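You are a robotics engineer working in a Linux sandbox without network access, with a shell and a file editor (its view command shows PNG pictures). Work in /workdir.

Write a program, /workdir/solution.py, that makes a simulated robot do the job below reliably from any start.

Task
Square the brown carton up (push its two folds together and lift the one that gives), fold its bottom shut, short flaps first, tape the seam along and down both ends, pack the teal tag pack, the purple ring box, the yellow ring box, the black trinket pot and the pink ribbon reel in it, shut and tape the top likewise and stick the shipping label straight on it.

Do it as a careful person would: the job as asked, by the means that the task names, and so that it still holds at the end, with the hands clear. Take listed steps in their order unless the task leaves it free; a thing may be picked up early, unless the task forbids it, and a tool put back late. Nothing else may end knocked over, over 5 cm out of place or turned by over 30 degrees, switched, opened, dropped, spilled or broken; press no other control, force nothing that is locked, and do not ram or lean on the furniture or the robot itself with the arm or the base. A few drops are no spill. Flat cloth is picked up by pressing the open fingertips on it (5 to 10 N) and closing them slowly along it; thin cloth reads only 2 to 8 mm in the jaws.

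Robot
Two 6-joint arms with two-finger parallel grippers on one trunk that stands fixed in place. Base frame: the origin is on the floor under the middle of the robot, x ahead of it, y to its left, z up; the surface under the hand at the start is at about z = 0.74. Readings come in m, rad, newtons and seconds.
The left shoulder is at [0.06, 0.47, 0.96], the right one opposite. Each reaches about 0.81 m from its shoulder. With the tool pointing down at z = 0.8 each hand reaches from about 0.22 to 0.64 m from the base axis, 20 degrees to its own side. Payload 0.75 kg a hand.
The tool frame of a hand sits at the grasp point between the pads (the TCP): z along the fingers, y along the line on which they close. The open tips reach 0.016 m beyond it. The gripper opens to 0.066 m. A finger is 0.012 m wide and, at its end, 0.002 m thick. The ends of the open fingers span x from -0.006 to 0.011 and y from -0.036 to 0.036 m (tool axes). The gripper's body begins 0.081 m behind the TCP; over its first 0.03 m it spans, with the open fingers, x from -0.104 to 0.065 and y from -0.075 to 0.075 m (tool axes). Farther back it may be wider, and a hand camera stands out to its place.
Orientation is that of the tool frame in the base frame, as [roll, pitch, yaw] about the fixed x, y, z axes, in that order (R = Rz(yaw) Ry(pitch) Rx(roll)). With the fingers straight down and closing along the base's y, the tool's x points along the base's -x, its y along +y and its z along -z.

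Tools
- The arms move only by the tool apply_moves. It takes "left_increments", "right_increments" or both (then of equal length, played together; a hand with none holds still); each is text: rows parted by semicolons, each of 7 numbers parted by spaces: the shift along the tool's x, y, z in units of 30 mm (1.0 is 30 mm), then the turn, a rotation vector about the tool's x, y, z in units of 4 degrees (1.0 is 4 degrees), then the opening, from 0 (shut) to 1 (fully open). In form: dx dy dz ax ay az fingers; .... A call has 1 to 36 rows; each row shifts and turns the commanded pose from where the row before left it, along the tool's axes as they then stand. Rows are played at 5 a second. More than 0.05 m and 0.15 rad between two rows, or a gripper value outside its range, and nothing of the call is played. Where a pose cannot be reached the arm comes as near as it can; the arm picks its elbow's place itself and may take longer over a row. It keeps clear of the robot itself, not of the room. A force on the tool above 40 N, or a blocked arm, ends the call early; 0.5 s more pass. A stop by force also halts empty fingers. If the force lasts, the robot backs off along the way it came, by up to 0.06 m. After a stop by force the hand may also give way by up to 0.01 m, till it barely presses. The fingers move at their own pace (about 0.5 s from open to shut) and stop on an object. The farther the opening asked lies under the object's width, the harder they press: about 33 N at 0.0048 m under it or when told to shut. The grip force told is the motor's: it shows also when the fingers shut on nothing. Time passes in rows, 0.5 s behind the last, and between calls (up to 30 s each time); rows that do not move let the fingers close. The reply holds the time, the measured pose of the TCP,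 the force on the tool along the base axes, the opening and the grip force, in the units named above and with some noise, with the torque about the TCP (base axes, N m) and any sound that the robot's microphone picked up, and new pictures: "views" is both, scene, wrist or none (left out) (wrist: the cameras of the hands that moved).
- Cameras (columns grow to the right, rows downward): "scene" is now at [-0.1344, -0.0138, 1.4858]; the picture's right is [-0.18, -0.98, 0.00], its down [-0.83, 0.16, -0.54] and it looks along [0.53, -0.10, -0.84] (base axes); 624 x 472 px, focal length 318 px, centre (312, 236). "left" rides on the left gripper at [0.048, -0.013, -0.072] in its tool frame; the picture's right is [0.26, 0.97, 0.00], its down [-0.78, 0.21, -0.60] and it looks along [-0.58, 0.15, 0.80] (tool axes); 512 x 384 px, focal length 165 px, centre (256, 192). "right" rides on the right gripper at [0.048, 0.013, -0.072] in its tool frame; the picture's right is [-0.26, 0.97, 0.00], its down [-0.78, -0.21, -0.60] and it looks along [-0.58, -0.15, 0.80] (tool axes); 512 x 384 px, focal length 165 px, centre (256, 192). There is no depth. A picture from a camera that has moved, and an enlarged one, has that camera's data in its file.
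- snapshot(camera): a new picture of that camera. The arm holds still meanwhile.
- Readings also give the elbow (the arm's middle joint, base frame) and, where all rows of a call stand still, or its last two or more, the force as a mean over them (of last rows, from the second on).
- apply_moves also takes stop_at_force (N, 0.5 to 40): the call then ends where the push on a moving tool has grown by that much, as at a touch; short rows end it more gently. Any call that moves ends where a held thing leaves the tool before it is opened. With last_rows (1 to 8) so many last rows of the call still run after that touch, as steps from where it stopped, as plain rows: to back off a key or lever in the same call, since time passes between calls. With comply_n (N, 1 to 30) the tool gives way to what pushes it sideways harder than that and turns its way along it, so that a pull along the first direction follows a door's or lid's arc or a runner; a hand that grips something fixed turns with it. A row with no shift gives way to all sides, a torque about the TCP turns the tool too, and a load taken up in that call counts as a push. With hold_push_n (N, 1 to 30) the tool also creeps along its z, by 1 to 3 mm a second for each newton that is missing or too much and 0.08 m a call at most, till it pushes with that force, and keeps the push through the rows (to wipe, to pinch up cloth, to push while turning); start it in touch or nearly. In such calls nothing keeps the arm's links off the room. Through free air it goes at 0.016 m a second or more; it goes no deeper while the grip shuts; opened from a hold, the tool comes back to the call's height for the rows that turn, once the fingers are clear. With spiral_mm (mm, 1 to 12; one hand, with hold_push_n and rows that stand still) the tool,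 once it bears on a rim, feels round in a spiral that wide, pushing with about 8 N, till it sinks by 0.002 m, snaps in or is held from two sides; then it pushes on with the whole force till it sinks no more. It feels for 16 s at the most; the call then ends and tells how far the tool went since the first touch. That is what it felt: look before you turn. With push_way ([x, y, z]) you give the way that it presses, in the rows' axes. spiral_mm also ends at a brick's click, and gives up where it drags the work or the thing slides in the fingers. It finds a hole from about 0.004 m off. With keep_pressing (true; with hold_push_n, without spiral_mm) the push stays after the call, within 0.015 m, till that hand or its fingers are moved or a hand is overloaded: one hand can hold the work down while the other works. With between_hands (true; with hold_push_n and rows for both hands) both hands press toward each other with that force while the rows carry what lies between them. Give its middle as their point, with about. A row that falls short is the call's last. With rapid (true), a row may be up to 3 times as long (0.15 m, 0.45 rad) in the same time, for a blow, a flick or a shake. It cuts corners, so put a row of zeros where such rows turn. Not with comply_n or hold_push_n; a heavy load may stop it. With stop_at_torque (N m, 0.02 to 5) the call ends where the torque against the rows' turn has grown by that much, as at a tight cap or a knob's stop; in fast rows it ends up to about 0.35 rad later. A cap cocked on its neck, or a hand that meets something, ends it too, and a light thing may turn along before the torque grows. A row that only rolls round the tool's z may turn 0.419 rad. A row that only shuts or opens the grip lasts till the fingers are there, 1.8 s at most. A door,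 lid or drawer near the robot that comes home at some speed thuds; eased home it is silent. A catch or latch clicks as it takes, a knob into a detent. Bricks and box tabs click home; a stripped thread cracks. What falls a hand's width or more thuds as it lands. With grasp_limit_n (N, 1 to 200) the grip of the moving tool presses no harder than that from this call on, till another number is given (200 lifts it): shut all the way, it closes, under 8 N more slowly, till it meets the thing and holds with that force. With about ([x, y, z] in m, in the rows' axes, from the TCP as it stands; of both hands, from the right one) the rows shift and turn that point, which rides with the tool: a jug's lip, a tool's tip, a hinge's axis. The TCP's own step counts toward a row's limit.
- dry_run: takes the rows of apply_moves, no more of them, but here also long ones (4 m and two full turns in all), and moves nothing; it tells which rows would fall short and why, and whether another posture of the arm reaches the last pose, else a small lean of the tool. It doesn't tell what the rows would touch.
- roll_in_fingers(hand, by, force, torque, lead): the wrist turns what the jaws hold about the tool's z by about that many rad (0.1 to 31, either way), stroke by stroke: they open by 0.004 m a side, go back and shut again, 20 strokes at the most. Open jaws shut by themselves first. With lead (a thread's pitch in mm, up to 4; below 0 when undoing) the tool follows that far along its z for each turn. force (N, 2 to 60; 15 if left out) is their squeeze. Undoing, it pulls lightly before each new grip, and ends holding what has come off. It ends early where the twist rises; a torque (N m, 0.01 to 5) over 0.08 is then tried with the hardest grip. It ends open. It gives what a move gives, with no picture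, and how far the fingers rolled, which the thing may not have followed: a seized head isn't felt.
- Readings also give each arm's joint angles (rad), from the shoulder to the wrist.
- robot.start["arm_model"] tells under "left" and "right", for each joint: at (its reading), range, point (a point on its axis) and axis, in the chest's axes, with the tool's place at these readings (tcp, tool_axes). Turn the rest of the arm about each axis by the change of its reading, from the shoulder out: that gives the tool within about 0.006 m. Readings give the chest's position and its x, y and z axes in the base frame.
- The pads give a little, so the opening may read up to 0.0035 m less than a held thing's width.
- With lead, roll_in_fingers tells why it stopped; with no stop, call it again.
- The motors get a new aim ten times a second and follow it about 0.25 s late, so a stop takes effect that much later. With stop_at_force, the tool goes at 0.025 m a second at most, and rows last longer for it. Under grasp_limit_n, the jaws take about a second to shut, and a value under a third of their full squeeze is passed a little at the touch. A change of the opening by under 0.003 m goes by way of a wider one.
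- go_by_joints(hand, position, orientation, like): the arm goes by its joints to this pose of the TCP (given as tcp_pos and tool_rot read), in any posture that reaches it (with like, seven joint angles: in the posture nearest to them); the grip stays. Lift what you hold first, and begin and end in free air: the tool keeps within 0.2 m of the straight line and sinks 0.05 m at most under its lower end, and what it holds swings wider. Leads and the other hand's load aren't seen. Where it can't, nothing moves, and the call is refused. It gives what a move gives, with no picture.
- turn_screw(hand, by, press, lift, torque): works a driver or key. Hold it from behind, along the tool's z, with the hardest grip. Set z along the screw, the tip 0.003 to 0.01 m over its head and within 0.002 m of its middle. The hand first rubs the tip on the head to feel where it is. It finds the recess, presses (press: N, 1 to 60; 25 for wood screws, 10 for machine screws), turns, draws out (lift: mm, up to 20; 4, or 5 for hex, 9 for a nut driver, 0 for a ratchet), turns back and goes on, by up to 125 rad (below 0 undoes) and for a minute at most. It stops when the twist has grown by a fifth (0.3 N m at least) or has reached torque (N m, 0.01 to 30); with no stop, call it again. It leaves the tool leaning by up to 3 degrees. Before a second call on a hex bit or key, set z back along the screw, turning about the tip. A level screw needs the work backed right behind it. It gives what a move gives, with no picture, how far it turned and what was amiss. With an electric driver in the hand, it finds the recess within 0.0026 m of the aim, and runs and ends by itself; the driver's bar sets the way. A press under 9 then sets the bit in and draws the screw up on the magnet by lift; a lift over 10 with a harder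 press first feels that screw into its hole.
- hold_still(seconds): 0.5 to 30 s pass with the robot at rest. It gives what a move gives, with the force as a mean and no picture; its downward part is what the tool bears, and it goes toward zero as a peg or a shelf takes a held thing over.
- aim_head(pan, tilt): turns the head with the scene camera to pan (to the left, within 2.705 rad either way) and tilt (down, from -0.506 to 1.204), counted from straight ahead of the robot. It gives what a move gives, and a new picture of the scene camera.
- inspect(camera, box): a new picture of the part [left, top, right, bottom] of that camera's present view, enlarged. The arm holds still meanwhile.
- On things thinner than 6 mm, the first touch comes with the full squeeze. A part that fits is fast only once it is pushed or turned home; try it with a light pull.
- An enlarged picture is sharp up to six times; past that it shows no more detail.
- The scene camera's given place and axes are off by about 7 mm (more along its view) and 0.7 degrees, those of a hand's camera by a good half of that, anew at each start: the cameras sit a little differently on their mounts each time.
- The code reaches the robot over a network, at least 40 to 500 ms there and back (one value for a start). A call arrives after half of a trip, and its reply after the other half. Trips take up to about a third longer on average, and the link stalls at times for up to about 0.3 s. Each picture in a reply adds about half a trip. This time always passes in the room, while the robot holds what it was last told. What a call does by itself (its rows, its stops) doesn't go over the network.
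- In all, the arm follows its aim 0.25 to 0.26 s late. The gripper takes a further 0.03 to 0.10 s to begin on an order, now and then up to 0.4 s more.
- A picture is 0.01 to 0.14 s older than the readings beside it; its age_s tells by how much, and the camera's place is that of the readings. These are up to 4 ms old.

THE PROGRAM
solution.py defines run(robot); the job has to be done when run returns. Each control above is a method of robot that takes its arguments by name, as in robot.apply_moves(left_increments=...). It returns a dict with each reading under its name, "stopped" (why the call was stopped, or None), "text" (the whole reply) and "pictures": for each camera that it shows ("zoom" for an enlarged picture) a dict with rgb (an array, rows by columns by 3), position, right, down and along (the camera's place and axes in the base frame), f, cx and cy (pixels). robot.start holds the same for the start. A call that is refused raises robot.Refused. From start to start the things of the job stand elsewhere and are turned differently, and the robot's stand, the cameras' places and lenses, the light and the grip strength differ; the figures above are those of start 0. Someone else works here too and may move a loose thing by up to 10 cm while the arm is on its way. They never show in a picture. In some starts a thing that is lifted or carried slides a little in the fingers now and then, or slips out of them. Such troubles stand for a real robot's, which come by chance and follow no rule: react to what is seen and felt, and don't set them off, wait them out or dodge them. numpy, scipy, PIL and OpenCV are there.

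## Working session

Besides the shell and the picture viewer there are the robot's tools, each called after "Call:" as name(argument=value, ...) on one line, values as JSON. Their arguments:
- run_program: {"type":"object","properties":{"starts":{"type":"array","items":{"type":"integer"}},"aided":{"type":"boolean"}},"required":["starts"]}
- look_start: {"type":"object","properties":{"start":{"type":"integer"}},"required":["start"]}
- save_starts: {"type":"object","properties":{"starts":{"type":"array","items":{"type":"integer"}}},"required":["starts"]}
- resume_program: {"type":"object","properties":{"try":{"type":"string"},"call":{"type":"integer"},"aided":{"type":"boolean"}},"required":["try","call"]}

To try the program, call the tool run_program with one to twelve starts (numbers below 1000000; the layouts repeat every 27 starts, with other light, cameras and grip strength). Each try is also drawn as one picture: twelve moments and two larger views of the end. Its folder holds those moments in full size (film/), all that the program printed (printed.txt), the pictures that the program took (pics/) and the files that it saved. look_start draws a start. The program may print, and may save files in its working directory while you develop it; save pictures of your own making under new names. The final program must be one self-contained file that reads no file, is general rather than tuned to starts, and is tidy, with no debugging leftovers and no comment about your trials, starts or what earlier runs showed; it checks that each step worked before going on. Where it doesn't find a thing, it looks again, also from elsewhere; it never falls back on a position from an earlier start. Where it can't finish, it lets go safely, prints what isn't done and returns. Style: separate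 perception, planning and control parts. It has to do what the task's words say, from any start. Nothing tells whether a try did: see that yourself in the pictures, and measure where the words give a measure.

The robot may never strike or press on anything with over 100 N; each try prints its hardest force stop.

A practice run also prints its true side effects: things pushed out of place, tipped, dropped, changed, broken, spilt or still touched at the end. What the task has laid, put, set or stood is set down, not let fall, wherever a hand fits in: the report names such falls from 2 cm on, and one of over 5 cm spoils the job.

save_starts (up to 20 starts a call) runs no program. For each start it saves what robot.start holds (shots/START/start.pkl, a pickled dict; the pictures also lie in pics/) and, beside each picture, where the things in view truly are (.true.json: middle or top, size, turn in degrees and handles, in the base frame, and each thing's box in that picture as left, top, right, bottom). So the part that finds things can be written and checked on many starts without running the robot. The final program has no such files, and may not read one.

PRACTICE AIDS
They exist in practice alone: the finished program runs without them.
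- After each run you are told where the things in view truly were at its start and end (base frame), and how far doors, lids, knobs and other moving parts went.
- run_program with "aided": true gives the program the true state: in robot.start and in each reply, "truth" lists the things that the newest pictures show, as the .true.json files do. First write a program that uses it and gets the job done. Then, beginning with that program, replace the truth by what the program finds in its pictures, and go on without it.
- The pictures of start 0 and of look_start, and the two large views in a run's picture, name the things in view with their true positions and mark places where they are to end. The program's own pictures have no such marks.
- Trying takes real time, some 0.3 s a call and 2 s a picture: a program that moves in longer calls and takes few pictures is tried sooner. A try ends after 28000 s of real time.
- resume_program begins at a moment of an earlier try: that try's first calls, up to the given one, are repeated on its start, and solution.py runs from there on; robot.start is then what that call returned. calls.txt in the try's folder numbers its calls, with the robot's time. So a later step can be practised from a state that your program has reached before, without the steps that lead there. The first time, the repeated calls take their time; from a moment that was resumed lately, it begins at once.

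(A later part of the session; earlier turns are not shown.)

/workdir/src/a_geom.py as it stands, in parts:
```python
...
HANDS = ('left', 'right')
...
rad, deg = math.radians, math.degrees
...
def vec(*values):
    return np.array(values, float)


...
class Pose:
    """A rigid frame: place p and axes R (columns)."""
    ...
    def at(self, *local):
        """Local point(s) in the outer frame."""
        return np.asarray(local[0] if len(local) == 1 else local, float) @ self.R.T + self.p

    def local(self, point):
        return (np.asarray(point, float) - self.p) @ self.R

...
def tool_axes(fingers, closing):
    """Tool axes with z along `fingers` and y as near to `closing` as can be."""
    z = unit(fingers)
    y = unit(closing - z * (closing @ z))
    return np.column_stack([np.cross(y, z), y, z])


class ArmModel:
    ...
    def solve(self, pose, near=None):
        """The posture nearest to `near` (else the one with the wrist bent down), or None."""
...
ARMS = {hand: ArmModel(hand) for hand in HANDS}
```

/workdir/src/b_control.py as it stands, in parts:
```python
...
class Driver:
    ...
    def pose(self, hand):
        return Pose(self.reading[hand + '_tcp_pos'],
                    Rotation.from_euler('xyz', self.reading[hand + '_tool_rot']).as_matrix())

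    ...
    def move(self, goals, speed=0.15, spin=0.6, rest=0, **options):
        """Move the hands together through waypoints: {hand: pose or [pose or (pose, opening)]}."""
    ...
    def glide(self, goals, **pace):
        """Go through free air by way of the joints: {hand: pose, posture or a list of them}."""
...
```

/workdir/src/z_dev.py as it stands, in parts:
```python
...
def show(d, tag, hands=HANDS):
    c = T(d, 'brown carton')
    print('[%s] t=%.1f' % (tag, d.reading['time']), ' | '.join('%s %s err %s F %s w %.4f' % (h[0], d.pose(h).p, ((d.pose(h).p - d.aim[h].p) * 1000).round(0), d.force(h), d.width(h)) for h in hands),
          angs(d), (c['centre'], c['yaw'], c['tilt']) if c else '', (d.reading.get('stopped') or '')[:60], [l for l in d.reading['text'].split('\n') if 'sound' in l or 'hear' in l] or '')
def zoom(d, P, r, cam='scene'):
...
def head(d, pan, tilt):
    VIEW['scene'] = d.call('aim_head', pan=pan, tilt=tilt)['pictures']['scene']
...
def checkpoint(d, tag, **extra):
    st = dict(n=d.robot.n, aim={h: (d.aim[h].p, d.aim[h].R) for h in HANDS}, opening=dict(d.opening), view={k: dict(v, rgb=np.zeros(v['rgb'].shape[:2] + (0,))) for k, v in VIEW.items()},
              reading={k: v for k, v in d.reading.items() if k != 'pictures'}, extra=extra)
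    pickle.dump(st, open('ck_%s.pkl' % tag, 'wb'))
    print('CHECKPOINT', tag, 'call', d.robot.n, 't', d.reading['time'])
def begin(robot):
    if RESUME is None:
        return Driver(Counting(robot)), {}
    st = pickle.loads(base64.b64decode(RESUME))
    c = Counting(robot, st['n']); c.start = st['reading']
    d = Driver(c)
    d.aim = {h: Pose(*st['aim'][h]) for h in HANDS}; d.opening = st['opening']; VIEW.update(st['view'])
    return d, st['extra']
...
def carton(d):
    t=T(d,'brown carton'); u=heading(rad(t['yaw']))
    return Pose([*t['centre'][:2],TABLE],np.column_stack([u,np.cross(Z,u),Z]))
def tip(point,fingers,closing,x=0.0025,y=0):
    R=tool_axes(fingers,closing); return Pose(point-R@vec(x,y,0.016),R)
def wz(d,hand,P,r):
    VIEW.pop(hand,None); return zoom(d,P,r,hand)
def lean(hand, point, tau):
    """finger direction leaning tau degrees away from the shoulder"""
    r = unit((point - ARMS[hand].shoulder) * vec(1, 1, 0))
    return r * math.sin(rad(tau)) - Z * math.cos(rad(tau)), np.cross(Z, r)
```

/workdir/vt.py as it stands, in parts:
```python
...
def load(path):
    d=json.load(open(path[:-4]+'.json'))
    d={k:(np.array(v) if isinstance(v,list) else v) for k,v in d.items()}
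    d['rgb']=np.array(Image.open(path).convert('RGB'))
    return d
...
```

```bash
cd /workdir && cat src/a_geom.py src/b_control.py
```

```text
import math

import cv2
import numpy as np
from scipy import ndimage, optimize
from scipy.spatial.transform import Rotation

# ======================================================================================
# Geometry and kinematics
# ======================================================================================

X, Y, Z = np.eye(3)
HANDS = ('left', 'right')
TABLE = 0.74
rad, deg = math.radians, math.degrees


class Trouble(Exception):
    """A step could not be done."""


def vec(*values):
    return np.array(values, float)


def unit(v):
    return np.asarray(v, float) / np.linalg.norm(v)


def turn(axis, angle):
    return Rotation.from_rotvec(unit(axis) * angle).as_matrix()


def rotvec(matrix):
    return Rotation.from_matrix(matrix).as_rotvec()


def wrap(angle, period=2 * math.pi):
    return (angle + period / 2) % period - period / 2


def heading(angle):
    return vec(math.cos(angle), math.sin(angle), 0)


def bearing(v):
    return math.atan2(v[1], v[0])


class Pose:
    """A rigid frame: place p and axes R (columns)."""

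    def __init__(self, p=(0, 0, 0), R=None):
        self.p = np.array(p, float)
        self.R = np.eye(3) if R is None else np.array(R, float)

    def __matmul__(self, other):
        return Pose(self.p + self.R @ other.p, self.R @ other.R)

    def __repr__(self):
        return 'Pose(%s, z=%s, y=%s)' % (self.p.round(4), self.R[:, 2].round(3), self.R[:, 1].round(3))

    def inv(self):
        return Pose(-self.R.T @ self.p, self.R.T)

    def at(self, *local):
        """Local point(s) in the outer frame."""
        return np.asarray(local[0] if len(local) == 1 else local, float) @ self.R.T + self.p

    def local(self, point):
        return (np.asarray(point, float) - self.p) @ self.R

    def shifted(self, shift):
        return Pose(self.p + shift, self.R)

    def turned(self, axis, angle, about=None):
        about = self.p if about is None else about
        R = turn(axis, angle)
        return Pose(about + R @ (self.p - about), R @ self.R)

    def toward(self, other, share):
        step = Rotation.from_rotvec(share * rotvec(self.R.T @ other.R)).as_matrix()
        return Pose(self.p + share * (other.p - self.p), self.R @ step)

    def gap(self, other):
        return np.linalg.norm(other.p - self.p), np.linalg.norm(rotvec(self.R.T @ other.R))


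def tool_axes(fingers, closing):
    """Tool axes with z along `fingers` and y as near to `closing` as can be."""
    z = unit(fingers)
    y = unit(closing - z * (closing @ z))
    return np.column_stack([np.cross(y, z), y, z])


class ArmModel:
    """Closed-form kinematics of one arm, with the joints counted as on the right arm."""

    UPPER, FORE, HAND, CRANK = 0.3059, 0.300, 0.1997, 0.1965
    LOW = vec(-3.054, -1.815, 0.035, -3.054, -1.833, -3.054)
    HIGH = vec(3.054, 1.222, 3.107, 3.054, 2.199, 3.054)
    FLANGE = np.array([[0., 0, 1], [0, 1, 0], [-1, 0, 0]])

    def __init__(self, hand):
        side = -1 if hand == 'left' else 1
        self.shoulder = vec(0.06, -0.47 * side, 0.96)
        self.signs = vec(side, 1, 1, side, 1, side)

    def from_reading(self, angles):
        return np.delete(np.asarray(angles, float), 2) * self.signs

    def to_reading(self, q):
        return [float(a) for a in np.insert(q * self.signs, 2, 0.0)]

    def links(self, q):
        """Elbow, wrist and tool pose at joint angles q."""
        waist = turn(Z, q[0])
        lean = q[1] + self.CRANK
        elbow = self.shoulder + self.UPPER * waist @ vec(math.sin(lean), 0, math.cos(lean))
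        fore = waist @ turn(Y, q[1] + q[2] - math.pi / 2)
        wrist = elbow + self.FORE * fore[:, 0]
        R = fore @ turn(X, q[3]) @ turn(Y, q[4]) @ turn(X, q[5]) @ self.FLANGE
        return elbow, wrist, Pose(wrist + self.HAND * R[:, 2], R)

    def postures(self, pose):
        """Both wrist postures that reach the pose (joint limits aside), or none."""
        d = pose.p - self.HAND * pose.R[:, 2] - self.shoulder
        span = np.linalg.norm(d)
        if not 0.03 < span < self.UPPER + self.FORE:
            return []
        inner = math.acos((self.UPPER ** 2 + span ** 2 - self.FORE ** 2) / (2 * self.UPPER * span))
        knee = math.acos((self.UPPER ** 2 + self.FORE ** 2 - span ** 2) / (2 * self.UPPER * self.FORE))
        lean = math.atan2(math.hypot(d[0], d[1]), d[2]) - inner
        q0, q1, q2 = bearing(d), lean - self.CRANK, math.pi - knee + self.CRANK
        M = (turn(Z, q0) @ turn(Y, q1 + q2 - math.pi / 2)).T @ pose.R @ self.FLANGE.T
        bend = math.acos(np.clip(M[0, 0], -1, 1))
        q3, q5 = math.atan2(M[1, 0], -M[2, 0]), math.atan2(M[0, 1], M[0, 2])
        return [vec(q0, q1, q2, q3, bend, q5),
                vec(q0, q1, q2, wrap(q3 + math.pi), -bend, wrap(q5 + math.pi))]

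    def margin(self, q):
        """How far (rad) the posture is from joint ends and from the stretched elbow."""
        return min(np.min(q - self.LOW), np.min(self.HIGH - q), q[2] - self.CRANK - 0.1)

    def solve(self, pose, near=None):
        """The posture nearest to `near` (else the one with the wrist bent down), or None."""
        options = self.postures(pose)
        if not options:
            return None
        if near is None:
            return min(options, key=lambda q: abs(q[3]) + 10 * (self.margin(q) < 0))
        options = [near + wrap(q - near) for q in options]
        return min(options, key=lambda q: np.abs(q - near).sum())


ARMS = {hand: ArmModel(hand) for hand in HANDS}


# ======================================================================================
# Control: absolute moves on top of the robot's incremental rows
# ======================================================================================

FULL_OPENING = 0.066


class Driver:
    """Keeps track of each hand's commanded pose and plays paths of absolute poses."""

    ROW_TIME, MAX_ROWS = 0.2, 36

    def __init__(self, robot):
        self.robot = robot
        self.reading = robot.start
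        self.aim = {hand: self.pose(hand) for hand in HANDS}
        self.opening = {hand: 1.0 for hand in HANDS}

    def pose(self, hand):
        return Pose(self.reading[hand + '_tcp_pos'],
                    Rotation.from_euler('xyz', self.reading[hand + '_tool_rot']).as_matrix())

    def joints(self, hand):
        return ARMS[hand].from_reading(self.reading[hand + '_joint angles'])

    def width(self, hand):
        return self.reading[hand + '_gripper_width']

    def force(self, hand):
        return np.array(self.reading[hand + '_ft_force'])

    def call(self, name, **arguments):
        reply = getattr(self.robot, name)(**arguments)
        if 'left_tcp_pos' in reply:
            self.reading = reply
        return reply

    def check_reach(self, hand, poses):
        q = self.joints(hand)
        for pose in poses:
            q = ARMS[hand].solve(pose, q)
            if q is None or ARMS[hand].margin(q) < -0.06:
                raise Trouble('the %s hand cannot reach %s %s' % (hand, pose, q))

    def play(self, paths, **options):
        """Play one pose a row for each hand. Returns why it was stopped, or None.

        paths: {hand: [(pose, opening), ...]}; a shorter path waits at its end.
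        """
        count = max(len(path) for path in paths.values())
        for hand, path in paths.items():
            self.check_reach(hand, [pose for pose, _ in path])
        for first in range(0, count, self.MAX_ROWS):
            texts = {}
            for hand, path in paths.items():
                rows = []
                for k in range(first, min(count, first + self.MAX_ROWS)):
                    pose, self.opening[hand] = path[min(k, len(path) - 1)]
                    step = self.aim[hand].inv() @ pose
                    values = [*(step.p / 0.03), *(rotvec(step.R) / rad(4)), self.opening[hand]]
                    rows.append(' '.join('%.4f' % v for v in values))
                    self.aim[hand] = pose
                texts[hand + '_increments'] = '; '.join(rows)
            reply = self.call('apply_moves', views='none', **texts, **options)
            if reply['stopped']:
                for hand in paths:
                    self.aim[hand] = self.pose(hand)
                return reply['stopped']
        return None

    def move(self, goals, speed=0.15, spin=0.6, rest=0, **options):
        """Move the hands together through waypoints: {hand: pose or [pose or (pose, opening)]}."""
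        legs = {}
        for hand, points in goals.items():
            points = points if isinstance(points, list) else [points]
            opening, legs[hand] = self.opening[hand], []
            for point in points:
                pose, opening = point if isinstance(point, tuple) else (point, opening)
                legs[hand].append((pose, opening))
        paths = {hand: [] for hand in goals}
        last = {hand: self.aim[hand] for hand in goals}
        for k in range(max(len(leg) for leg in legs.values())):
            now = {hand: leg[min(k, len(leg) - 1)] for hand, leg in legs.items()}
            gaps = [last[hand].gap(pose) for hand, (pose, _) in now.items()]
            rows = max(1, *(math.ceil(max(d / speed, a / spin) / self.ROW_TIME - 1e-6) for d, a in gaps))
            for hand, (pose, opening) in now.items():
                paths[hand] += [(last[hand].toward(pose, (i + 1) / rows), opening) for i in range(rows)]
                last[hand] = pose
        for path in paths.values():
            path += [path[-1]] * rest
        return self.play(paths, **options)

    def settle(self, goals, tolerance=0.002, tries=3):
        """Shift the commands until the readings, which trail them, come to the goals."""
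        for _ in range(tries):
            nudges = {}
            for hand, goal in goals.items():
                now, aim = self.pose(hand), self.aim[hand]
                distance, angle = now.gap(goal)
                if distance > tolerance or angle > 8 * tolerance:
                    nudges[hand] = Pose(aim.p + goal.p - now.p, goal.R @ now.R.T @ aim.R)
            if not nudges:
                break
            self.move(nudges)

    def grip(self, hand, width, **options):
        opening = float(np.clip(width / FULL_OPENING, 0, 1))
        self.play({hand: [(self.aim[hand], opening)]}, **options)
        return self.width(hand)

    def jump(self, hand, pose, posture=None):
        """Go by the joints, in free air."""
        posture = ARMS[hand].solve(pose) if posture is None else posture
        if posture is None:
            raise Trouble('the %s hand cannot reach %s' % (hand, pose.p.round(2)))
        self.call('go_by_joints', hand=hand, position=[float(v) for v in pose.p],
                  orientation=[float(v) for v in Rotation.from_matrix(pose.R).as_euler('xyz')],
                  like=ARMS[hand].to_reading(posture))
        self.aim[hand] = pose

    def sweep(self, hand, postures, speed=0.2, spin=0.65):
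        """Poses, one a row, along straight lines in joint space from the commanded pose."""
        arm = ARMS[hand]
        q = arm.solve(self.aim[hand], self.joints(hand))
        q = self.joints(hand) if q is None else q
        path = []
        for goal in postures:
            fine = [arm.links(q + (goal - q) * s)[2] for s in np.linspace(0, 1, 21)]
            pace = max(max(d / speed, a / spin) for d, a in map(Pose.gap, fine, fine[1:])) * 20
            rows = max(1, math.ceil(max(pace, np.abs(goal - q).max() / (2 * spin)) / self.ROW_TIME))
            path += [(arm.links(q + (goal - q) * (i + 1) / rows)[2], self.opening[hand]) for i in range(rows)]
            q = goal
        return path

    def glide(self, goals, **pace):
        """Go through free air by way of the joints: {hand: pose, posture or a list of them}."""
        paths = {}
        for hand, points in goals.items():
            postures = []
            for point in points if isinstance(points, list) else [points]:
                q = ARMS[hand].solve(point) if isinstance(point, Pose) else point
                if q is None:
                    raise Trouble('the %s hand cannot reach %s' % (hand, point.p.round(2)))
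                postures.append(q)
            paths[hand] = self.sweep(hand, postures, **pace)
        return self.play(paths)
```

```bash
cd /workdir && cat src/z_dev.py build.py lib.py vt.py mont.py exp/e9.py
```

```text
# ---- development helpers (not part of the final program) ----
import pickle, base64, time
np.set_printoptions(precision=4, suppress=True, linewidth=200)
def T(d, name):
    for t in d.reading.get('truth', []):
        if t['name'] == name: return t
def angs(d):
    return ' '.join('%s=%d' % (''.join(w[0] for w in t['name'].split()[2:]), t['now']) for t in d.reading.get('truth', []) if 'now' in t and (abs(t['now']) >= 1 or 'wall' in t['name']))
def show(d, tag, hands=HANDS):
    c = T(d, 'brown carton')
    print('[%s] t=%.1f' % (tag, d.reading['time']), ' | '.join('%s %s err %s F %s w %.4f' % (h[0], d.pose(h).p, ((d.pose(h).p - d.aim[h].p) * 1000).round(0), d.force(h), d.width(h)) for h in hands),
          angs(d), (c['centre'], c['yaw'], c['tilt']) if c else '', (d.reading.get('stopped') or '')[:60], [l for l in d.reading['text'].split('\n') if 'sound' in l or 'hear' in l] or '')
def zoom(d, P, r, cam='scene'):
    pic = VIEW.get(cam) if cam == 'scene' else None
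    if pic is None:
        pic = VIEW[cam] = d.robot.snapshot(camera=cam)['pictures'][cam]
    e = np.array(P) - pic['position']; z = e @ pic['along']
    u = pic['cx'] + pic['f'] * (e @ pic['right']) / z; v = pic['cy'] + pic['f'] * (e @ pic['down']) / z
    h = pic['f'] * r / z; H, W = pic['rgb'].shape[:2]
    rep = d.robot.inspect(camera=cam, box=[int(max(0, u - h * 1.33)), int(max(0, v - h)), int(min(W, u + h * 1.33)), int(min(H, v + h))])
    if 'truth' in rep: d.reading['truth'] = rep['truth']
    return rep
VIEW = {}
def head(d, pan, tilt):
    VIEW['scene'] = d.call('aim_head', pan=pan, tilt=tilt)['pictures']['scene']
class Counting:
    def __init__(self, robot, n=0):
        self._r = robot; self.n = n; self.start = robot.start; self.Refused = robot.Refused
    def __getattr__(self, name):
        f = getattr(self._r, name)
        def g(**k):
            self.n += 1
            return f(**k)
        return g
def checkpoint(d, tag, **extra):
    st = dict(n=d.robot.n, aim={h: (d.aim[h].p, d.aim[h].R) for h in HANDS}, opening=dict(d.opening), view={k: dict(v, rgb=np.zeros(v['rgb'].shape[:2] + (0,))) for k, v in VIEW.items()},
              reading={k: v for k, v in d.reading.items() if k != 'pictures'}, extra=extra)
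    pickle.dump(st, open('ck_%s.pkl' % tag, 'wb'))
    print('CHECKPOINT', tag, 'call', d.robot.n, 't', d.reading['time'])
def begin(robot):
    if RESUME is None:
        return Driver(Counting(robot)), {}
    st = pickle.loads(base64.b64decode(RESUME))
    c = Counting(robot, st['n']); c.start = st['reading']
    d = Driver(c)
    d.aim = {h: Pose(*st['aim'][h]) for h in HANDS}; d.opening = st['opening']; VIEW.update(st['view'])
    return d, st['extra']
def truegun(d, guess):
    """true gun frame (origin roller centre) from truth"""
    t = T(d, 'red tape gun')
    if t is None: return None
    c = np.array(t['centre']); h = np.array(t['handles'][0])
    def res(w):
        R = Rotation.from_rotvec(w).as_matrix() @ guess.R
        hz = np.abs(R[2]) @ (np.array(t['size']) / 2)
        return [*((R @ vec(-0.093, -0.018, 0) - (h - c)) / 0.0005), (deg(math.acos(np.clip(R[2, 2], -1, 1))) - t['tilt']) / 0.3,
                deg(wrap(bearing(R[:, 0]) - rad(t['yaw']))) * math.hypot(R[0, 0], R[1, 0]) / 0.3, *(w * 2)]
    s = optimize.least_squares(res, np.zeros(3) + 1e-3)
    R = Rotation.from_rotvec(s.x).as_matrix() @ guess.R
    if s.cost > 10: print('  (truegun cost %.1f)' % s.cost)
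    return Pose(c - R @ vec(-0.142, 0.051, 0), R)
def gs(G):
    return 'roller %s x %s axis %s' % (G.p, G.R[:, 0].round(3), G.R[:, 2].round(3))
def chk(hand, poses, q=None):
    A = ARMS[hand]; out = []
    for P in poses:
        q = A.solve(P, q)
        out.append(None if q is None else (np.degrees(q).round(0), round(A.margin(q), 2)))
    return out
def carton(d):
    t=T(d,'brown carton'); u=heading(rad(t['yaw']))
    return Pose([*t['centre'][:2],TABLE],np.column_stack([u,np.cross(Z,u),Z]))
def tip(point,fingers,closing,x=0.0025,y=0):
    R=tool_axes(fingers,closing); return Pose(point-R@vec(x,y,0.016),R)
def wz(d,hand,P,r):
    VIEW.pop(hand,None); return zoom(d,P,r,hand)
def lean(hand, point, tau):
    """finger direction leaning tau degrees away from the shoulder"""
    r = unit((point - ARMS[hand].shoulder) * vec(1, 1, 0))
    return r * math.sin(rad(tau)) - Z * math.cos(rad(tau)), np.cross(Z, r)
#!/usr/bin/env python3
"""build.py exp/x.py [runs/NNN/ck_tag.pkl]  -> solution.py (dev build)"""
import sys,glob,base64
src=''.join(open(f).read() for f in sorted(glob.glob('/workdir/src/*.py')))
res=None
if len(sys.argv)>2:
    res=base64.b64encode(open(glob.glob(sys.argv[2])[0],'rb').read()).decode()
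src+='\nRESUME = %r\n'%res+open(sys.argv[1]).read()
open('/workdir/solution.py','w').write(src)
compile(src,'solution.py','exec')
import glob as _g
for _f in sorted(_g.glob('/workdir/src/*.py')): exec(compile(open(_f).read(),_f,'exec'))
import json,numpy as np,cv2
from PIL import Image
def load(path):
    d=json.load(open(path[:-4]+'.json'))
    d={k:(np.array(v) if isinstance(v,list) else v) for k,v in d.items()}
    d['rgb']=np.array(Image.open(path).convert('RGB'))
    return d
def proj(p,P):
    d=np.asarray(P,float)-p['position']; z=d@p['along']
    return np.stack([p['cx']+p['f']*(d@p['right'])/z,p['cy']+p['f']*(d@p['down'])/z],-1)
def ray(p,u,v):
    return p['along']+p['right']*(u-p['cx'])/p['f']+p['down']*(v-p['cy'])/p['f']
def onz(p,u,v,z):
    r=ray(p,u,v); return p['position']+r*(z-p['position'][2])/r[2]
def ortho(p,z,x0,x1,y0,y1,res=0.0005,grid=0.02):
    xs=np.arange(x1,x0,-res); ys=np.arange(y1,y0,-res)
    Y,X=np.meshgrid(ys,xs); uv=proj(p,np.stack([X,Y,np.full_like(X,z)],-1)).astype(np.float32)
    im=cv2.remap(p['rgb'],uv[...,0]-.5,uv[...,1]-.5,cv2.INTER_CUBIC)
    if grid:
        for x in np.arange(np.ceil(x0/grid)*grid,x1,grid):
            for y in np.arange(np.ceil(y0/grid)*grid,y1,grid):
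                cv2.circle(im,(int(round((y1-y)/res)),int(round((x1-x)/res))),1,(0,255,0),-1)
            cv2.putText(im,'%.2f'%x,(0,int((x1-x)/res)+3),0,0.35,(255,255,0))
        for y in np.arange(np.ceil(y0/grid/2)*grid*2,y1,grid*2):
            cv2.putText(im,'%.2f'%y,(int((y1-y)/res)-15,10),0,0.35,(255,255,0))
    return im
def save(path,im): Image.fromarray(im).save(path)
#!/usr/bin/env python3
"""mont.py out cols scale files..."""
import sys
from PIL import Image, ImageDraw
def mont(out, cols, scale, files):
    ims=[Image.open(f).convert('RGB') for f in files]
    ims=[i.resize((int(i.width*scale),int(i.height*scale)),Image.LANCZOS) for i in ims]
    w=max(i.width for i in ims);h=max(i.height for i in ims)
    rows=(len(ims)+cols-1)//cols
    M=Image.new('RGB',(w*cols,h*rows))
    d=ImageDraw.Draw(M)
    for k,i in enumerate(ims):
        M.paste(i,((k%cols)*w,(k//cols)*h))
        n=files[k].split('/')
        lab=(n[-3][-10:]+'/' if len(n)>2 else '')+n[-1][:-4]
        d.rectangle([(k%cols)*w,(k//cols)*h,(k%cols)*w+6*len(lab)+4,(k//cols)*h+12],fill=(0,0,0))
        d.text(((k%cols)*w+2,(k//cols)*h),lab,fill=(255,255,0))
    M.save(out)
if __name__=='__main__':
    mont(sys.argv[1],int(sys.argv[2]),float(sys.argv[3]),sys.argv[4:])
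def run(robot):
    d,st=begin(robot)
    head(d,-0.15,0.9)
    C=carton(d); u,v=C.R[:,0],C.R[:,1]
    def L(uu,vv,h,tau=22): p=C.at(uu,vv,h); return tip(p,*lean('left',p,tau))
    def Rr(uu,vv,h,tau=25): return tip(C.at(uu,vv,h),v*math.sin(rad(tau))-Z*math.cos(rad(tau)),-u,x=-0.006)
    d.opening['right']=0
    d.glide({'left':L(-0.06,0,0.06),'right':Rr(0.14,-0.135,0.05)})
    d.move({'left':L(-0.06,0,-0.012),'right':Rr(0.14,-0.135,0.012)},speed=0.08); show(d,'pin')
    d.move({'right':Rr(0.14,-0.135,-0.02)},stop_at_force=4); h=C.local(d.pose('right').at(-0.006,0,0.016))[2]; print('h',h)
    d.move({'right':Rr(0.14,-0.135,h+0.007)}); show(d,'up',['right']); print(C.local(d.pose('right').at(-0.006,0,0.016)))
    d.move({'right':Rr(0.14,-0.108,h+0.007)},speed=0.04); show(d,'in',['right']); print(C.local(d.pose('right').at(-0.006,0,0.016)))
    def arc(th,r=0.06): return Rr(0.14,-0.045-r*math.cos(rad(th)),h+0.007+r*math.sin(rad(th)))
    d.move({'right':[arc(t) for t in (8,16,24)]},speed=0.04); show(d,'arc',['right'])
    zoom(d,C.at(0.1,-0.05,0.02),0.12)
    d.move({'right':[arc(t,0.05) for t in (35,50,65,80)]},speed=0.06); show(d,'arc',['right'])
    d.move({'right':[Rr(0.14,-0.10,0.04),Rr(0.14,-0.10,0.02)]},speed=0.06); show(d,'back',['right'])
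    zoom(d,C.at(0.1,-0.05,0.02),0.12)
    d.move({'right':[Rr(0.14,-0.075,0.015),Rr(0.14,-0.075,-0.015)]},speed=0.06); show(d,'pin',['right'])
    d.move({'left':[L(-0.06,0,0.03),L(-0.13,-0.02,0.03),L(-0.13,-0.02,0.01)]})
    d.move({'left':L(-0.13,-0.02,-0.02)},stop_at_force=4); hl=C.local(d.pose('left').at(0.0025,0,0.016))[2]; print('hl',hl)
    checkpoint(d,'pinned',C=(C.p,C.R),hl=hl)
    d.move({'left':L(-0.108,-0.02,hl)},speed=0.04); show(d,'push')
    for th in (6,12,20,30):
        d.move({'left':L(0.11-0.215*math.cos(rad(th)),-0.02,hl+0.215*math.sin(rad(th)))},speed=0.05); show(d,'lift%d'%th)
    zoom(d,C.at(0.07,0,0.04),0.18)
    d.move({'left':[L(-0.12,-0.02,0.04),L(-0.14,-0.02,0.04)]},speed=0.06,rest=3); show(d,'release',['left'])
    d.move({'right':[Rr(0.14,-0.08,0.02),Rr(0.14,-0.14,0.03),Rr(0.14,-0.14,0.1)]},speed=0.08,rest=3); show(d,'release',['right'])
    zoom(d,C.at(0.07,0,0.04),0.18)
    checkpoint(d,'cracked')
```

View /workdir/start0/pics/000_scene.png

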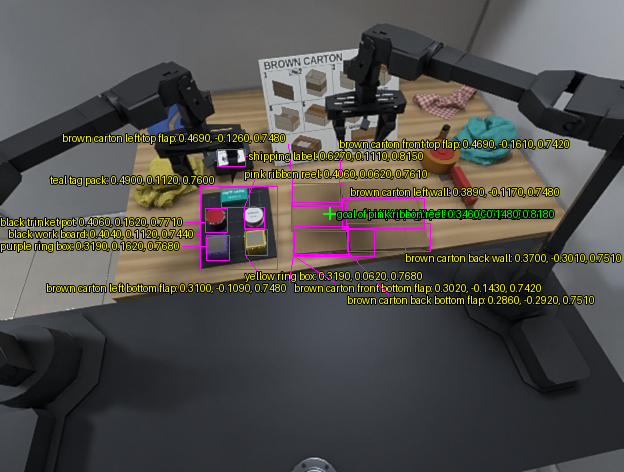

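```bash
cd /workdir && cat runs/016_start7/printed.txt; ls runs/016_start7 runs/016_start7/pics runs/016_start7/film; cat shots/7/*scene*.true.json 2>/dev/null | head -c 5000 || ls -R shots/7
```

```text
[pin] t=5.9 l [0.4171 0.0032 0.7677] err [ 6. -7. 24.] F [-5.7  7.5 17.9] w 0.0660 | r [ 0.2887 -0.2011  0.7699] err [4. 3. 6.] F [0.7 0.9 2.6] w 0.0000 lw=2 bw=178 ([0.422, -0.057, 0.742], -85.0, 0)  
h 0.006941290476256912
[up] t=8.5 r [ 0.2845 -0.2047  0.762 ] err [-0. -0. -4.] F [ 1.9  2.  -2.2] w 0.0000 lw=2 bw=178 ([0.422, -0.057, 0.742], -85.0, 0)  
[ 0.1405 -0.1351  0.01  ]
[in] t=10.2 r [ 0.3067 -0.203   0.7661] err [-5. -1.  0.] F [-3.1 -1.7  1.1] w 0.0000 lw=2 bw=178 ([0.425, -0.055, 0.742], -83.0, 0)  
[ 0.1406 -0.1129  0.0141]
[arc] t=12.1 r [ 0.3141 -0.2055  0.7825] err [-6. -4. -8.] F [-0.7 -0.5 -3.5] w 0.0000 lw=2 bw=178 ([0.425, -0.055, 0.742], -83.0, 0)  
[arc] t=14.9 r [ 0.3587 -0.1995  0.8089] err [-7. -2. -6.] F [-1.7 -1.  -1.6] w 0.0000 lw=2 bw=178 ([0.425, -0.055, 0.742], -83.0, 0)  
[back] t=17.3 r [ 0.3211 -0.2008  0.7741] err [2. 0. 2.] F [0.1 1.1 1.6] w 0.0000 lw=2 bw=178 ([0.425, -0.055, 0.742], -83.0, 0)  
[pin] t=19.7 r [ 0.3491 -0.196   0.7708] err [0. 0. 0.] F [0.5 0.1 2. ] w 0.0003 lw=2 bw=178 ([0.436, -0.038, 0.742], -77.0, 0) stopped in row 6 (right hand): the force on the tool passed  
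hl 0.010596906865852018
CHECKPOINT pinned call 14 t 24.0
[push] t=25.5 l [0.3906 0.0608 0.7683] err [3. 4. 2.] F [-1.8  3.1  1.4] w 0.0661 | r [ 0.349  -0.196   0.7709] err [-0.  0.  0.] F [ 0.2 -0.4  0.4] w 0.0002 lw=2 bw=178 ([0.436, -0.038, 0.742], -77.0, 0)  
[lift6] t=26.9 l [0.3885 0.0611 0.7771] err [  1.   9. -12.] F [-0.5 -0.4 -1.9] w 0.0661 | r [ 0.349  -0.196   0.7709] err [-0.  0.  0.] F [ 0.3 -0.2  0.4] w 0.0002 lw=2 bw=178 ([0.436, -0.038, 0.742], -77.0, 0)  
[lift12] t=28.3 l [0.3896 0.0575 0.7983] err [  2.   8. -13.] F [ 0.8 -0.2 -2.2] w 0.0661 | r [ 0.349  -0.196   0.7709] err [-0.  0.  0.] F [-1.4 -0.6  1.3] w 0.0002 lw=2 bw=178 ([0.436, -0.038, 0.742], -77.0, 0)  
[lift20] t=29.7 l [0.3896 0.049  0.8278] err [  1.   8. -12.] F [ 0.6  0.7 -2.1] w 0.0661 | r [ 0.349  -0.196   0.7709] err [-0.  0.  0.] F [0.1 0.4 1.3] w 0.0002 lw=2 bw=178 ([0.436, -0.038, 0.742], -77.0, 0)  
[lift30] t=31.2 l [0.3928 0.033  0.8599] err [  3.   8. -14.] F [ 1.4 -1.8 -2.1] w 0.0661 | r [ 0.349  -0.196   0.7709] err [-0.  0.  0.] F [-0.1  0.7  1.2] w 0.0002 bw=178 lw=2 ([0.436, -0.038, 0.742], -77.0, 0)  
[release] t=34.9 l [0.3844 0.0895 0.7892] err [-0.  1. -7.] F [ 2.6 -3.1 -2. ] w 0.0661 lw=2 bw=178 ([0.436, -0.038, 0.742], -77.0, 0)  
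[release] t=38.3 r [ 0.2785 -0.2097  0.8464] err [-1. -5. -6.] F [ 0.2 -1.4 -2.1] w 0.0002 lw=2 bw=178 ([0.428, -0.044, 0.742], -78.0, 0)  
CHECKPOINT cracked call 23 t 38.3
runs/016_start7:
calls.txt
ck_cracked.pkl
ck_pinned.pkl
film
film.png
pics
printed.txt
solution.py

runs/016_start7/film:
00_0s.png
01_1s.png
02_1s.png
03_8s.png
04_15s.png
05_15s.png
06_22s.png
07_22s.png
08_27s.png
09_35s.png
10_35s.png
11_39s.png

runs/016_start7/pics:
000_left.json
000_left.png
000_right.json
000_right.png
000_scene.json
000_scene.png
001_scene.json
001_scene.png
009_zoom.json
009_zoom.png
013_zoom.json
013_zoom.png
024_zoom.json
024_zoom.png
028_zoom.json
028_zoom.png
```

```bash
cd /workdir && ls shots/7 shots/7/pics; python3 -c "
import json,glob
f=glob.glob('shots/7/pics/*scene*.true.json')[0]
d=json.load(open(f))
for t in (d if isinstance(d,list) else d.get('things',d)): print(t)
"; cat runs/016_start7/calls.txt | cut -c1-220
```

```text
shots/7:
pics
start.pkl

shots/7/pics:
000_left.json
000_left.png
000_left.true.json
000_right.json
000_right.png
000_right.true.json
000_scene.json
000_scene.png
000_scene.true.json
{'name': 'brown carton', 'centre': [0.419, -0.052, 0.742], 'size': [0.22, 0.091, 0.004], 'yaw': -85.0, 'tilt': 0, 'foot_top_z': [0.74, 0.743]}
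{'name': 'teal tag pack', 'centre': [0.54, 0.212, 0.76], 'size': [0.075, 0.045, 0.024], 'yaw': -90.0, 'tilt': 0, 'foot_top_z': [0.748, 0.772], 'box': [201, 211, 226, 228]}
{'name': 'brown carton inside', 'top': [0.379, -0.055, 0.818], 'size': [0.208, 0.138], 'yaw': -85.0}
{'name': 'purple ring box', 'centre': [0.369, 0.262, 0.768], 'size': [0.051, 0.051, 0.04], 'yaw': -90.0, 'tilt': 0, 'foot_top_z': [0.748, 0.788], 'box': [182, 251, 204, 274]}
{'name': 'yellow ring box', 'centre': [0.369, 0.162, 0.768], 'size': [0.051, 0.051, 0.04], 'yaw': -90.0, 'tilt': 0, 'foot_top_z': [0.748, 0.788], 'box': [218, 246, 237, 269]}
{'name': 'black trinket pot', 'centre': [0.456, 0.262, 0.771], 'size': [0.049, 0.049, 0.046], 'yaw': -90.0, 'tilt': 0, 'foot_top_z': [0.748, 0.794], 'box': [185, 229, 205, 249]}
{'name': 'pink ribbon reel', 'centre': [0.456, 0.162, 0.761], 'size': [0.052, 0.052, 0.026], 'yaw': -90.0, 'tilt': 0, 'foot_top_z': [0.748, 0.774], 'box': [219, 228, 238, 245]}
{'name': 'shipping label', 'centre': [0.66, 0.194, 0.815], 'size': [0.076, 0.114, 0.0], 'yaw': -89.0, 'tilt': 0, 'foot_top_z': [0.814, 0.816], 'box': [209, 170, 227, 195]}
{'name': 'brown carton left bottom flap', 'centre': [0.336, -0.023, 0.748], 'handles': [[0.309, -0.049, 0.749]], 'moves': 'turns', 'axis': [0.08, -1.0, 0.03], 'pivot': [0.375, -0.02, 0.748], 'now': 0.0, 'shut_open': [90.0, 0.0], 'box': [265, 246, 316, 278]}
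{'name': 'brown carton front bottom flap', 'centre': [0.335, -0.058, 0.742], 'handles': [[0.303, -0.025, 0.742]], 'moves': 'turns', 'axis': [-0.08, 1.0, 0.0], 'pivot': [0.373, -0.055, 0.742], 'now': 0.0, 'shut_open': [90.0, 0.0], 'box': [270, 248, 338, 279]}
{'name': 'black work board', 'centre': [0.454, 0.212, 0.744], 'size': [0.2, 0.25, 0.008], 'yaw': -90.0, 'tilt': 0, 'foot_top_z': [0.74, 0.748], 'box': [178, 210, 247, 281]}
{'name': 'brown carton left wall', 'centre': [0.416, -0.017, 0.748], 'moves': 'turns', 'axis': [-1.0, -0.08, 0.0], 'pivot': [0.422, -0.091, 0.749], 'now': 2.0, 'shut_open': [90.0, 0.0], 'box': [260, 226, 311, 257]}
{'name': 'brown carton back bottom flap', 'centre': [0.347, -0.208, 0.751], 'handles': [[0.32, -0.246, 0.751]], 'moves': 'turns', 'axis': [0.08, -1.0, 0.0], 'pivot': [0.385, -0.205, 0.751], 'now': 0.0, 'shut_open': [90.0, 0.0], 'box': [312, 234, 384, 267]}
{'name': 'brown carton back wall', 'centre': [0.431, -0.201, 0.751], 'moves': 'turns', 'axis': [-1.0, -0.08, 0.0], 'pivot': [0.44, -0.311, 0.749], 'now': 178.0, 'shut_open': [90.0, 0.0], 'box': [304, 213, 376, 248]}
{'name': 'brown carton left top flap', 'centre': [0.496, -0.01, 0.748], 'handles': [[0.525, -0.008, 0.748]], 'moves': 'turns', 'axis': [-0.08, 1.0, -0.03], 'pivot': [0.458, -0.013, 0.748], 'now': 0.0, 'shut_open': [90.0, 0.0], 'box': [258, 210, 304, 236]}
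{'name': 'brown carton front top flap', 'centre': [0.502, -0.045, 0.742], 'handles': [[0.532, -0.043, 0.742]], 'moves': 'turns', 'axis': [0.08, -1.0, 0.0], 'pivot': [0.464, -0.048, 0.742], 'now': 0.0, 'shut_open': [90.0, 0.0]}
1 1.2 s aim_head
2 4.2 s apply_moves
3 5.9 s apply_moves
4 7.5 s apply_moves
5 8.5 s apply_moves
6 10.2 s apply_moves
7 12.1 s apply_moves
8 12.3 s inspect
9 14.9 s apply_moves
10 17.3 s apply_moves
11 17.6 s inspect
12 19.7 s apply_moves
13 21.7 s apply_moves
14 24.0 s apply_moves
15 25.5 s apply_moves
16 26.9 s apply_moves
17 28.3 s apply_moves
18 29.7 s apply_moves
19 31.2 s apply_moves
20 31.5 s inspect
21 34.9 s apply_moves
22 38.3 s apply_moves
23 38.6 s inspect
```

View /workdir/runs/016_start7/pics/013_zoom.png

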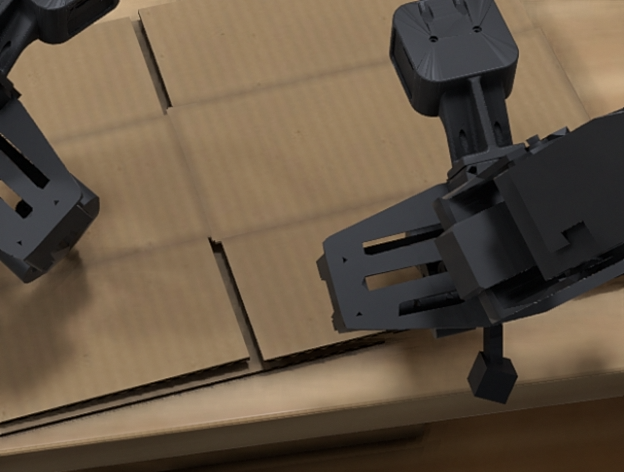

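```bash
cd /workdir
cat > exp/e10.py <<'E'
def run(robot):
    d,st=begin(robot)
    head(d,-0.15,0.9)
    C=carton(d); u,v=C.R[:,0],C.R[:,1]
    def L(uu,vv,h,tau=22): p=C.at(uu,vv,h); return tip(p,*lean('left',p,tau))
    def Rr(uu,vv,h,tau=25): return tip(C.at(uu,vv,h),v*math.sin(rad(tau))-Z*math.cos(rad(tau)),-u,x=-0.006)
    def where(): print('   tip',C.local(d.pose('right').at(-0.006,0,0.016)))
    d.opening['right']=0; d.opening['left']=0
    d.glide({'left':L(-0.06,0,0.06),'right':Rr(0.14,-0.14,0.05)})
    d.move({'left':L(-0.06,0,-0.015),'right':Rr(0.14,-0.14,-0.003)},speed=0.08); show(d,'pin'); where()
    d.move({'right':Rr(0.14,-0.125,-0.003)},speed=0.04); show(d,'near',['right']); where()
    wz(d,'right',C.at(0.14,-0.12,0.005),0.03)
    d.move({'right':Rr(0.14,-0.108,-0.003)},speed=0.04); show(d,'in',['right']); where()
    wz(d,'right',C.at(0.14,-0.12,0.005),0.03)
    checkpoint(d,'in',C=(C.p,C.R))
    def arc(th,r=0.063): return Rr(0.14,-0.045-r*math.cos(rad(th)),0.007+r*math.sin(rad(th)))
    for t in (8,16,28,40):
        d.move({'right':arc(t)},speed=0.04); show(d,'arc%d'%t,['right']); where()
    zoom(d,C.at(0.1,-0.05,0.02),0.12)
    checkpoint(d,'arc',C=(C.p,C.R))
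E
./build.py exp/e10.py
```

```text
(no output)
```

Call:
run_program(starts=[7], aided=true)

```text
start 7: the program ran to its end; ended at 16 s after 14 calls; force stops 2, the hardest at 49 N; side effects: none; picture: runs/017_start7/film.png
truly, at the start (base frame, m): brown carton middle [0.419, -0.052, 0.742], turned -85.0 degrees; teal tag pack middle [0.54, 0.212, 0.76], turned -90.0 degrees; brown carton inside top [0.379, -0.055, 0.818], turned -85.0 degrees; purple ring box middle [0.369, 0.262, 0.768], turned -90.0 degrees; yellow ring box middle [0.369, 0.162, 0.768], turned -90.0 degrees; black trinket pot middle [0.456, 0.262, 0.771], turned -90.0 degrees; pink ribbon reel middle [0.456, 0.162, 0.761], turned -90.0 degrees; shipping label middle [0.66, 0.194, 0.815], turned -89.0 degrees; brown carton left bottom flap middle [0.336, -0.023, 0.748], turned to 0.0 degrees (shut 90.0, open 0.0); brown carton front bottom flap middle [0.335, -0.058, 0.742], turned to 0.0 degrees (shut 90.0, open 0.0); black work board middle [0.454, 0.212, 0.744], turned -90.0 degrees; brown carton left wall middle [0.416, -0.017, 0.748], turned to 2.0 degrees (shut 90.0, open 0.0); brown carton back bottom flap middle [0.347, -0.208, 0.751], turned to 0.0 degrees (shut 90.0, open 0.0); brown carton back wall middle [0.431, -0.201, 0.751], turned to 178.0 degrees (shut 90.0, open 0.0); brown carton left top flap middle [0.496, -0.01, 0.748], turned to 0.0 degrees (shut 90.0, open 0.0); brown carton front top flap middle [0.502, -0.045, 0.742], turned to 0.0 degrees (shut 90.0, open 0.0)
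truly, at the end (base frame, m): brown carton middle [0.425, -0.058, 0.742], turned -84.0 degrees; teal tag pack middle [0.54, 0.212, 0.76], turned -90.0 degrees; brown carton inside top [0.386, -0.062, 0.818], turned -84.0 degrees; purple ring box middle [0.369, 0.262, 0.768], turned -90.0 degrees; yellow ring box middle [0.369, 0.162, 0.768], turned -90.0 degrees; black trinket pot middle [0.456, 0.262, 0.771], turned -90.0 degrees; pink ribbon reel middle [0.456, 0.162, 0.761], turned -90.0 degrees; shipping label middle [0.66, 0.194, 0.815], turned -89.0 degrees; brown carton left wall middle [0.421, -0.023, 0.748], turned to 2.0 degrees (shut 90.0, open 0.0); brown carton back bottom flap middle [0.358, -0.216, 0.751], turned to -0.0 degrees (shut 90.0, open 0.0); brown carton right bottom flap middle [0.366, -0.25, 0.744], turned to 0.0 degrees (shut 90.0, open 0.0); brown carton left bottom flap middle [0.342, -0.031, 0.748], turned to 0.0 degrees (shut 90.0, open 0.0); brown carton left top flap middle [0.501, -0.014, 0.748], turned to 0.0 degrees (shut 90.0, open 0.0); brown carton front bottom flap middle [0.342, -0.067, 0.742], turned to 0.1 degrees (shut 90.0, open 0.0); brown carton front top flap middle [0.509, -0.048, 0.742], turned to 0.1 degrees (shut 90.0, open 0.0); brown carton back wall middle [0.442, -0.207, 0.751], turned to 178.0 degrees (shut 90.0, open 0.0)
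truly, parts that move: brown carton left bottom flap turns from 90 (shut) to 0 (open) degrees: 0 at the start, 0 to 0 on the way, 0 at the end; brown carton front bottom flap turns from 90 (shut) to 0 (open) degrees: 0 at the start, 0 to 0.1 on the way, 0.1 at the end; brown carton left wall turns from 90 (shut) to 0 (open) degrees: 2 at the start, 2 to 2 on the way, 2 at the end; brown carton back bottom flap turns from 90 (shut) to 0 (open) degrees: 0 at the start, 0 to 0 on the way, -0 at the end; brown carton back wall turns from 90 (shut) to 0 (open) degrees: 178 at the start, 178 to 178 on the way, 178 at the end; brown carton left top flap turns from 90 (shut) to 0 (open) degrees: 0 at the start, 0 to 0 on the way, 0 at the end; brown carton front top flap turns from 90 (shut) to 0 (open) degrees: 0 at the start, 0 to 0.1 on the way, 0.1 at the end; brown carton right bottom flap turns from 90 (shut) to 0 (open) degrees: 0 at the start, 0 to 0 on the way, 0 at the end
[pin] t=5.9 l [0.4178 0.0033 0.7658] err [ 6. -7. 25.] F [-6.   7.6 18.9] w 0.0001 | r [ 0.2831 -0.2024  0.7583] err [4. 2. 9.] F [-7.  -6.8 19.8] w 0.0000 lw=2 bw=178 ([0.423, -0.058, 0.742], -86.0, 0)  
   tip [ 0.1379 -0.1361  0.0065]
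[near] t=7.3 r [ 0.2842 -0.2035  0.7585] err [0. 0. 0.] F [-7.6 -5.1 10. ] w 0.0000 lw=2 bw=178 ([0.423, -0.058, 0.742], -86.0, 0) stopped in row 2 (right hand): the force on the tool passed  
   tip [ 0.1389 -0.1351  0.0067]
[in] t=9.9 r [ 0.2843 -0.2016  0.7586] err [0. 0. 0.] F [-2.  -1.4  4.1] w 0.0000 lw=2 bw=178 ([0.423, -0.058, 0.742], -86.0, 0) stopped in row 4 (right hand): the force on the tool passed  
   tip [ 0.137  -0.1349  0.0068]
CHECKPOINT in call 9 t 9.9
[arc8] t=12.2 r [ 0.3052 -0.2066  0.7649] err [-7. -5. -3.] F [-1.   0.3 -2.2] w 0.0000 lw=2 bw=178 ([0.425, -0.058, 0.742], -84.0, 0)  
   tip [ 0.1442 -0.1148  0.0127]
[arc16] t=13.3 r [ 0.3082 -0.2063  0.7732] err [-6. -5. -3.] F [ 0.5 -0.3 -2.5] w 0.0000 lw=2 bw=178 ([0.425, -0.058, 0.742], -84.0, 0)  
   tip [ 0.1441 -0.1118  0.0211]
[arc28] t=14.4 r [ 0.3119 -0.2062  0.7841] err [-7. -5. -4.] F [-1.1 -1.8 -2.6] w 0.0000 lw=2 bw=178 ([0.425, -0.058, 0.742], -84.0, 0)  
   tip [ 0.1444 -0.1081  0.032 ]
[arc40] t=15.6 r [ 0.3192 -0.2055  0.7955] err [-7. -5. -4.] F [-1.1 -0.9 -3. ] w 0.0000 lw=2 bw=178 ([0.425, -0.058, 0.742], -84.0, 0)  
   tip [ 0.1443 -0.1008  0.0434]
CHECKPOINT arc call 14 t 15.6
```

```bash
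cd /workdir
cat >> src/z_dev.py <<'E'
LOG = []
def logged(d):
    call = d.call
    def f(name, **k):
        r = call(name, **k)
        if 'left_tcp_pos' in r:
            LOG.append(dict(name=name, n=d.robot.n, args=k, aim={h: (d.aim[h].p, d.aim[h].R) for h in HANDS}, r={a: b for a, b in r.items() if a not in ('pictures',)}))
            pickle.dump(LOG, open('log.pkl', 'wb'))
        return r
    d.call = f
E
sed -i 's/        return Driver(Counting(robot)), {}/        d = Driver(Counting(robot)); logged(d); return d, {}/; s/    d = Driver(c)$/    d = Driver(c); logged(d)/' src/z_dev.py
cat > exp/e11.py <<'E'
def run(robot):
    d,st=begin(robot)
    rng=np.random.default_rng(1)
    for base in range(3):
        P={'left':[vec(0.33,0.15,0.92),vec(0.42,0.08,0.90),vec(0.36,0.2,1.0)][base],'right':[vec(0.33,-0.2,0.88),vec(0.42,-0.15,0.9),vec(0.3,-0.35,0.95)][base]}
        B={h:Pose(P[h],tool_axes(*lean(h,P[h],[10,30,20][base]))) for h in HANDS}
        d.glide(B)
        q0={h:ARMS[h].solve(B[h]) for h in HANDS}
        for k in range(14):
            amp=[0.06,0.02,0.008][k%3]
            g={}
            for h in HANDS:
                q=ARMS[h].solve(d.aim[h]); dq=rng.uniform(-1,1,6)*amp*vec(1,1,1,2,2,2)-0.3*(q-q0[h])*(k%3==0)
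                g[h]=q+dq
            d.glide(g)
            if k%5==0: d.call('hold_still',seconds=1.5)
    print(d.reading['text'])
    print(d.reading['left_joint angles'],d.reading['left_tcp_pos'],d.reading['left_ft_force'],d.reading['left_moment'])
E
./build.py exp/e11.py
```

```text
(no output)
```

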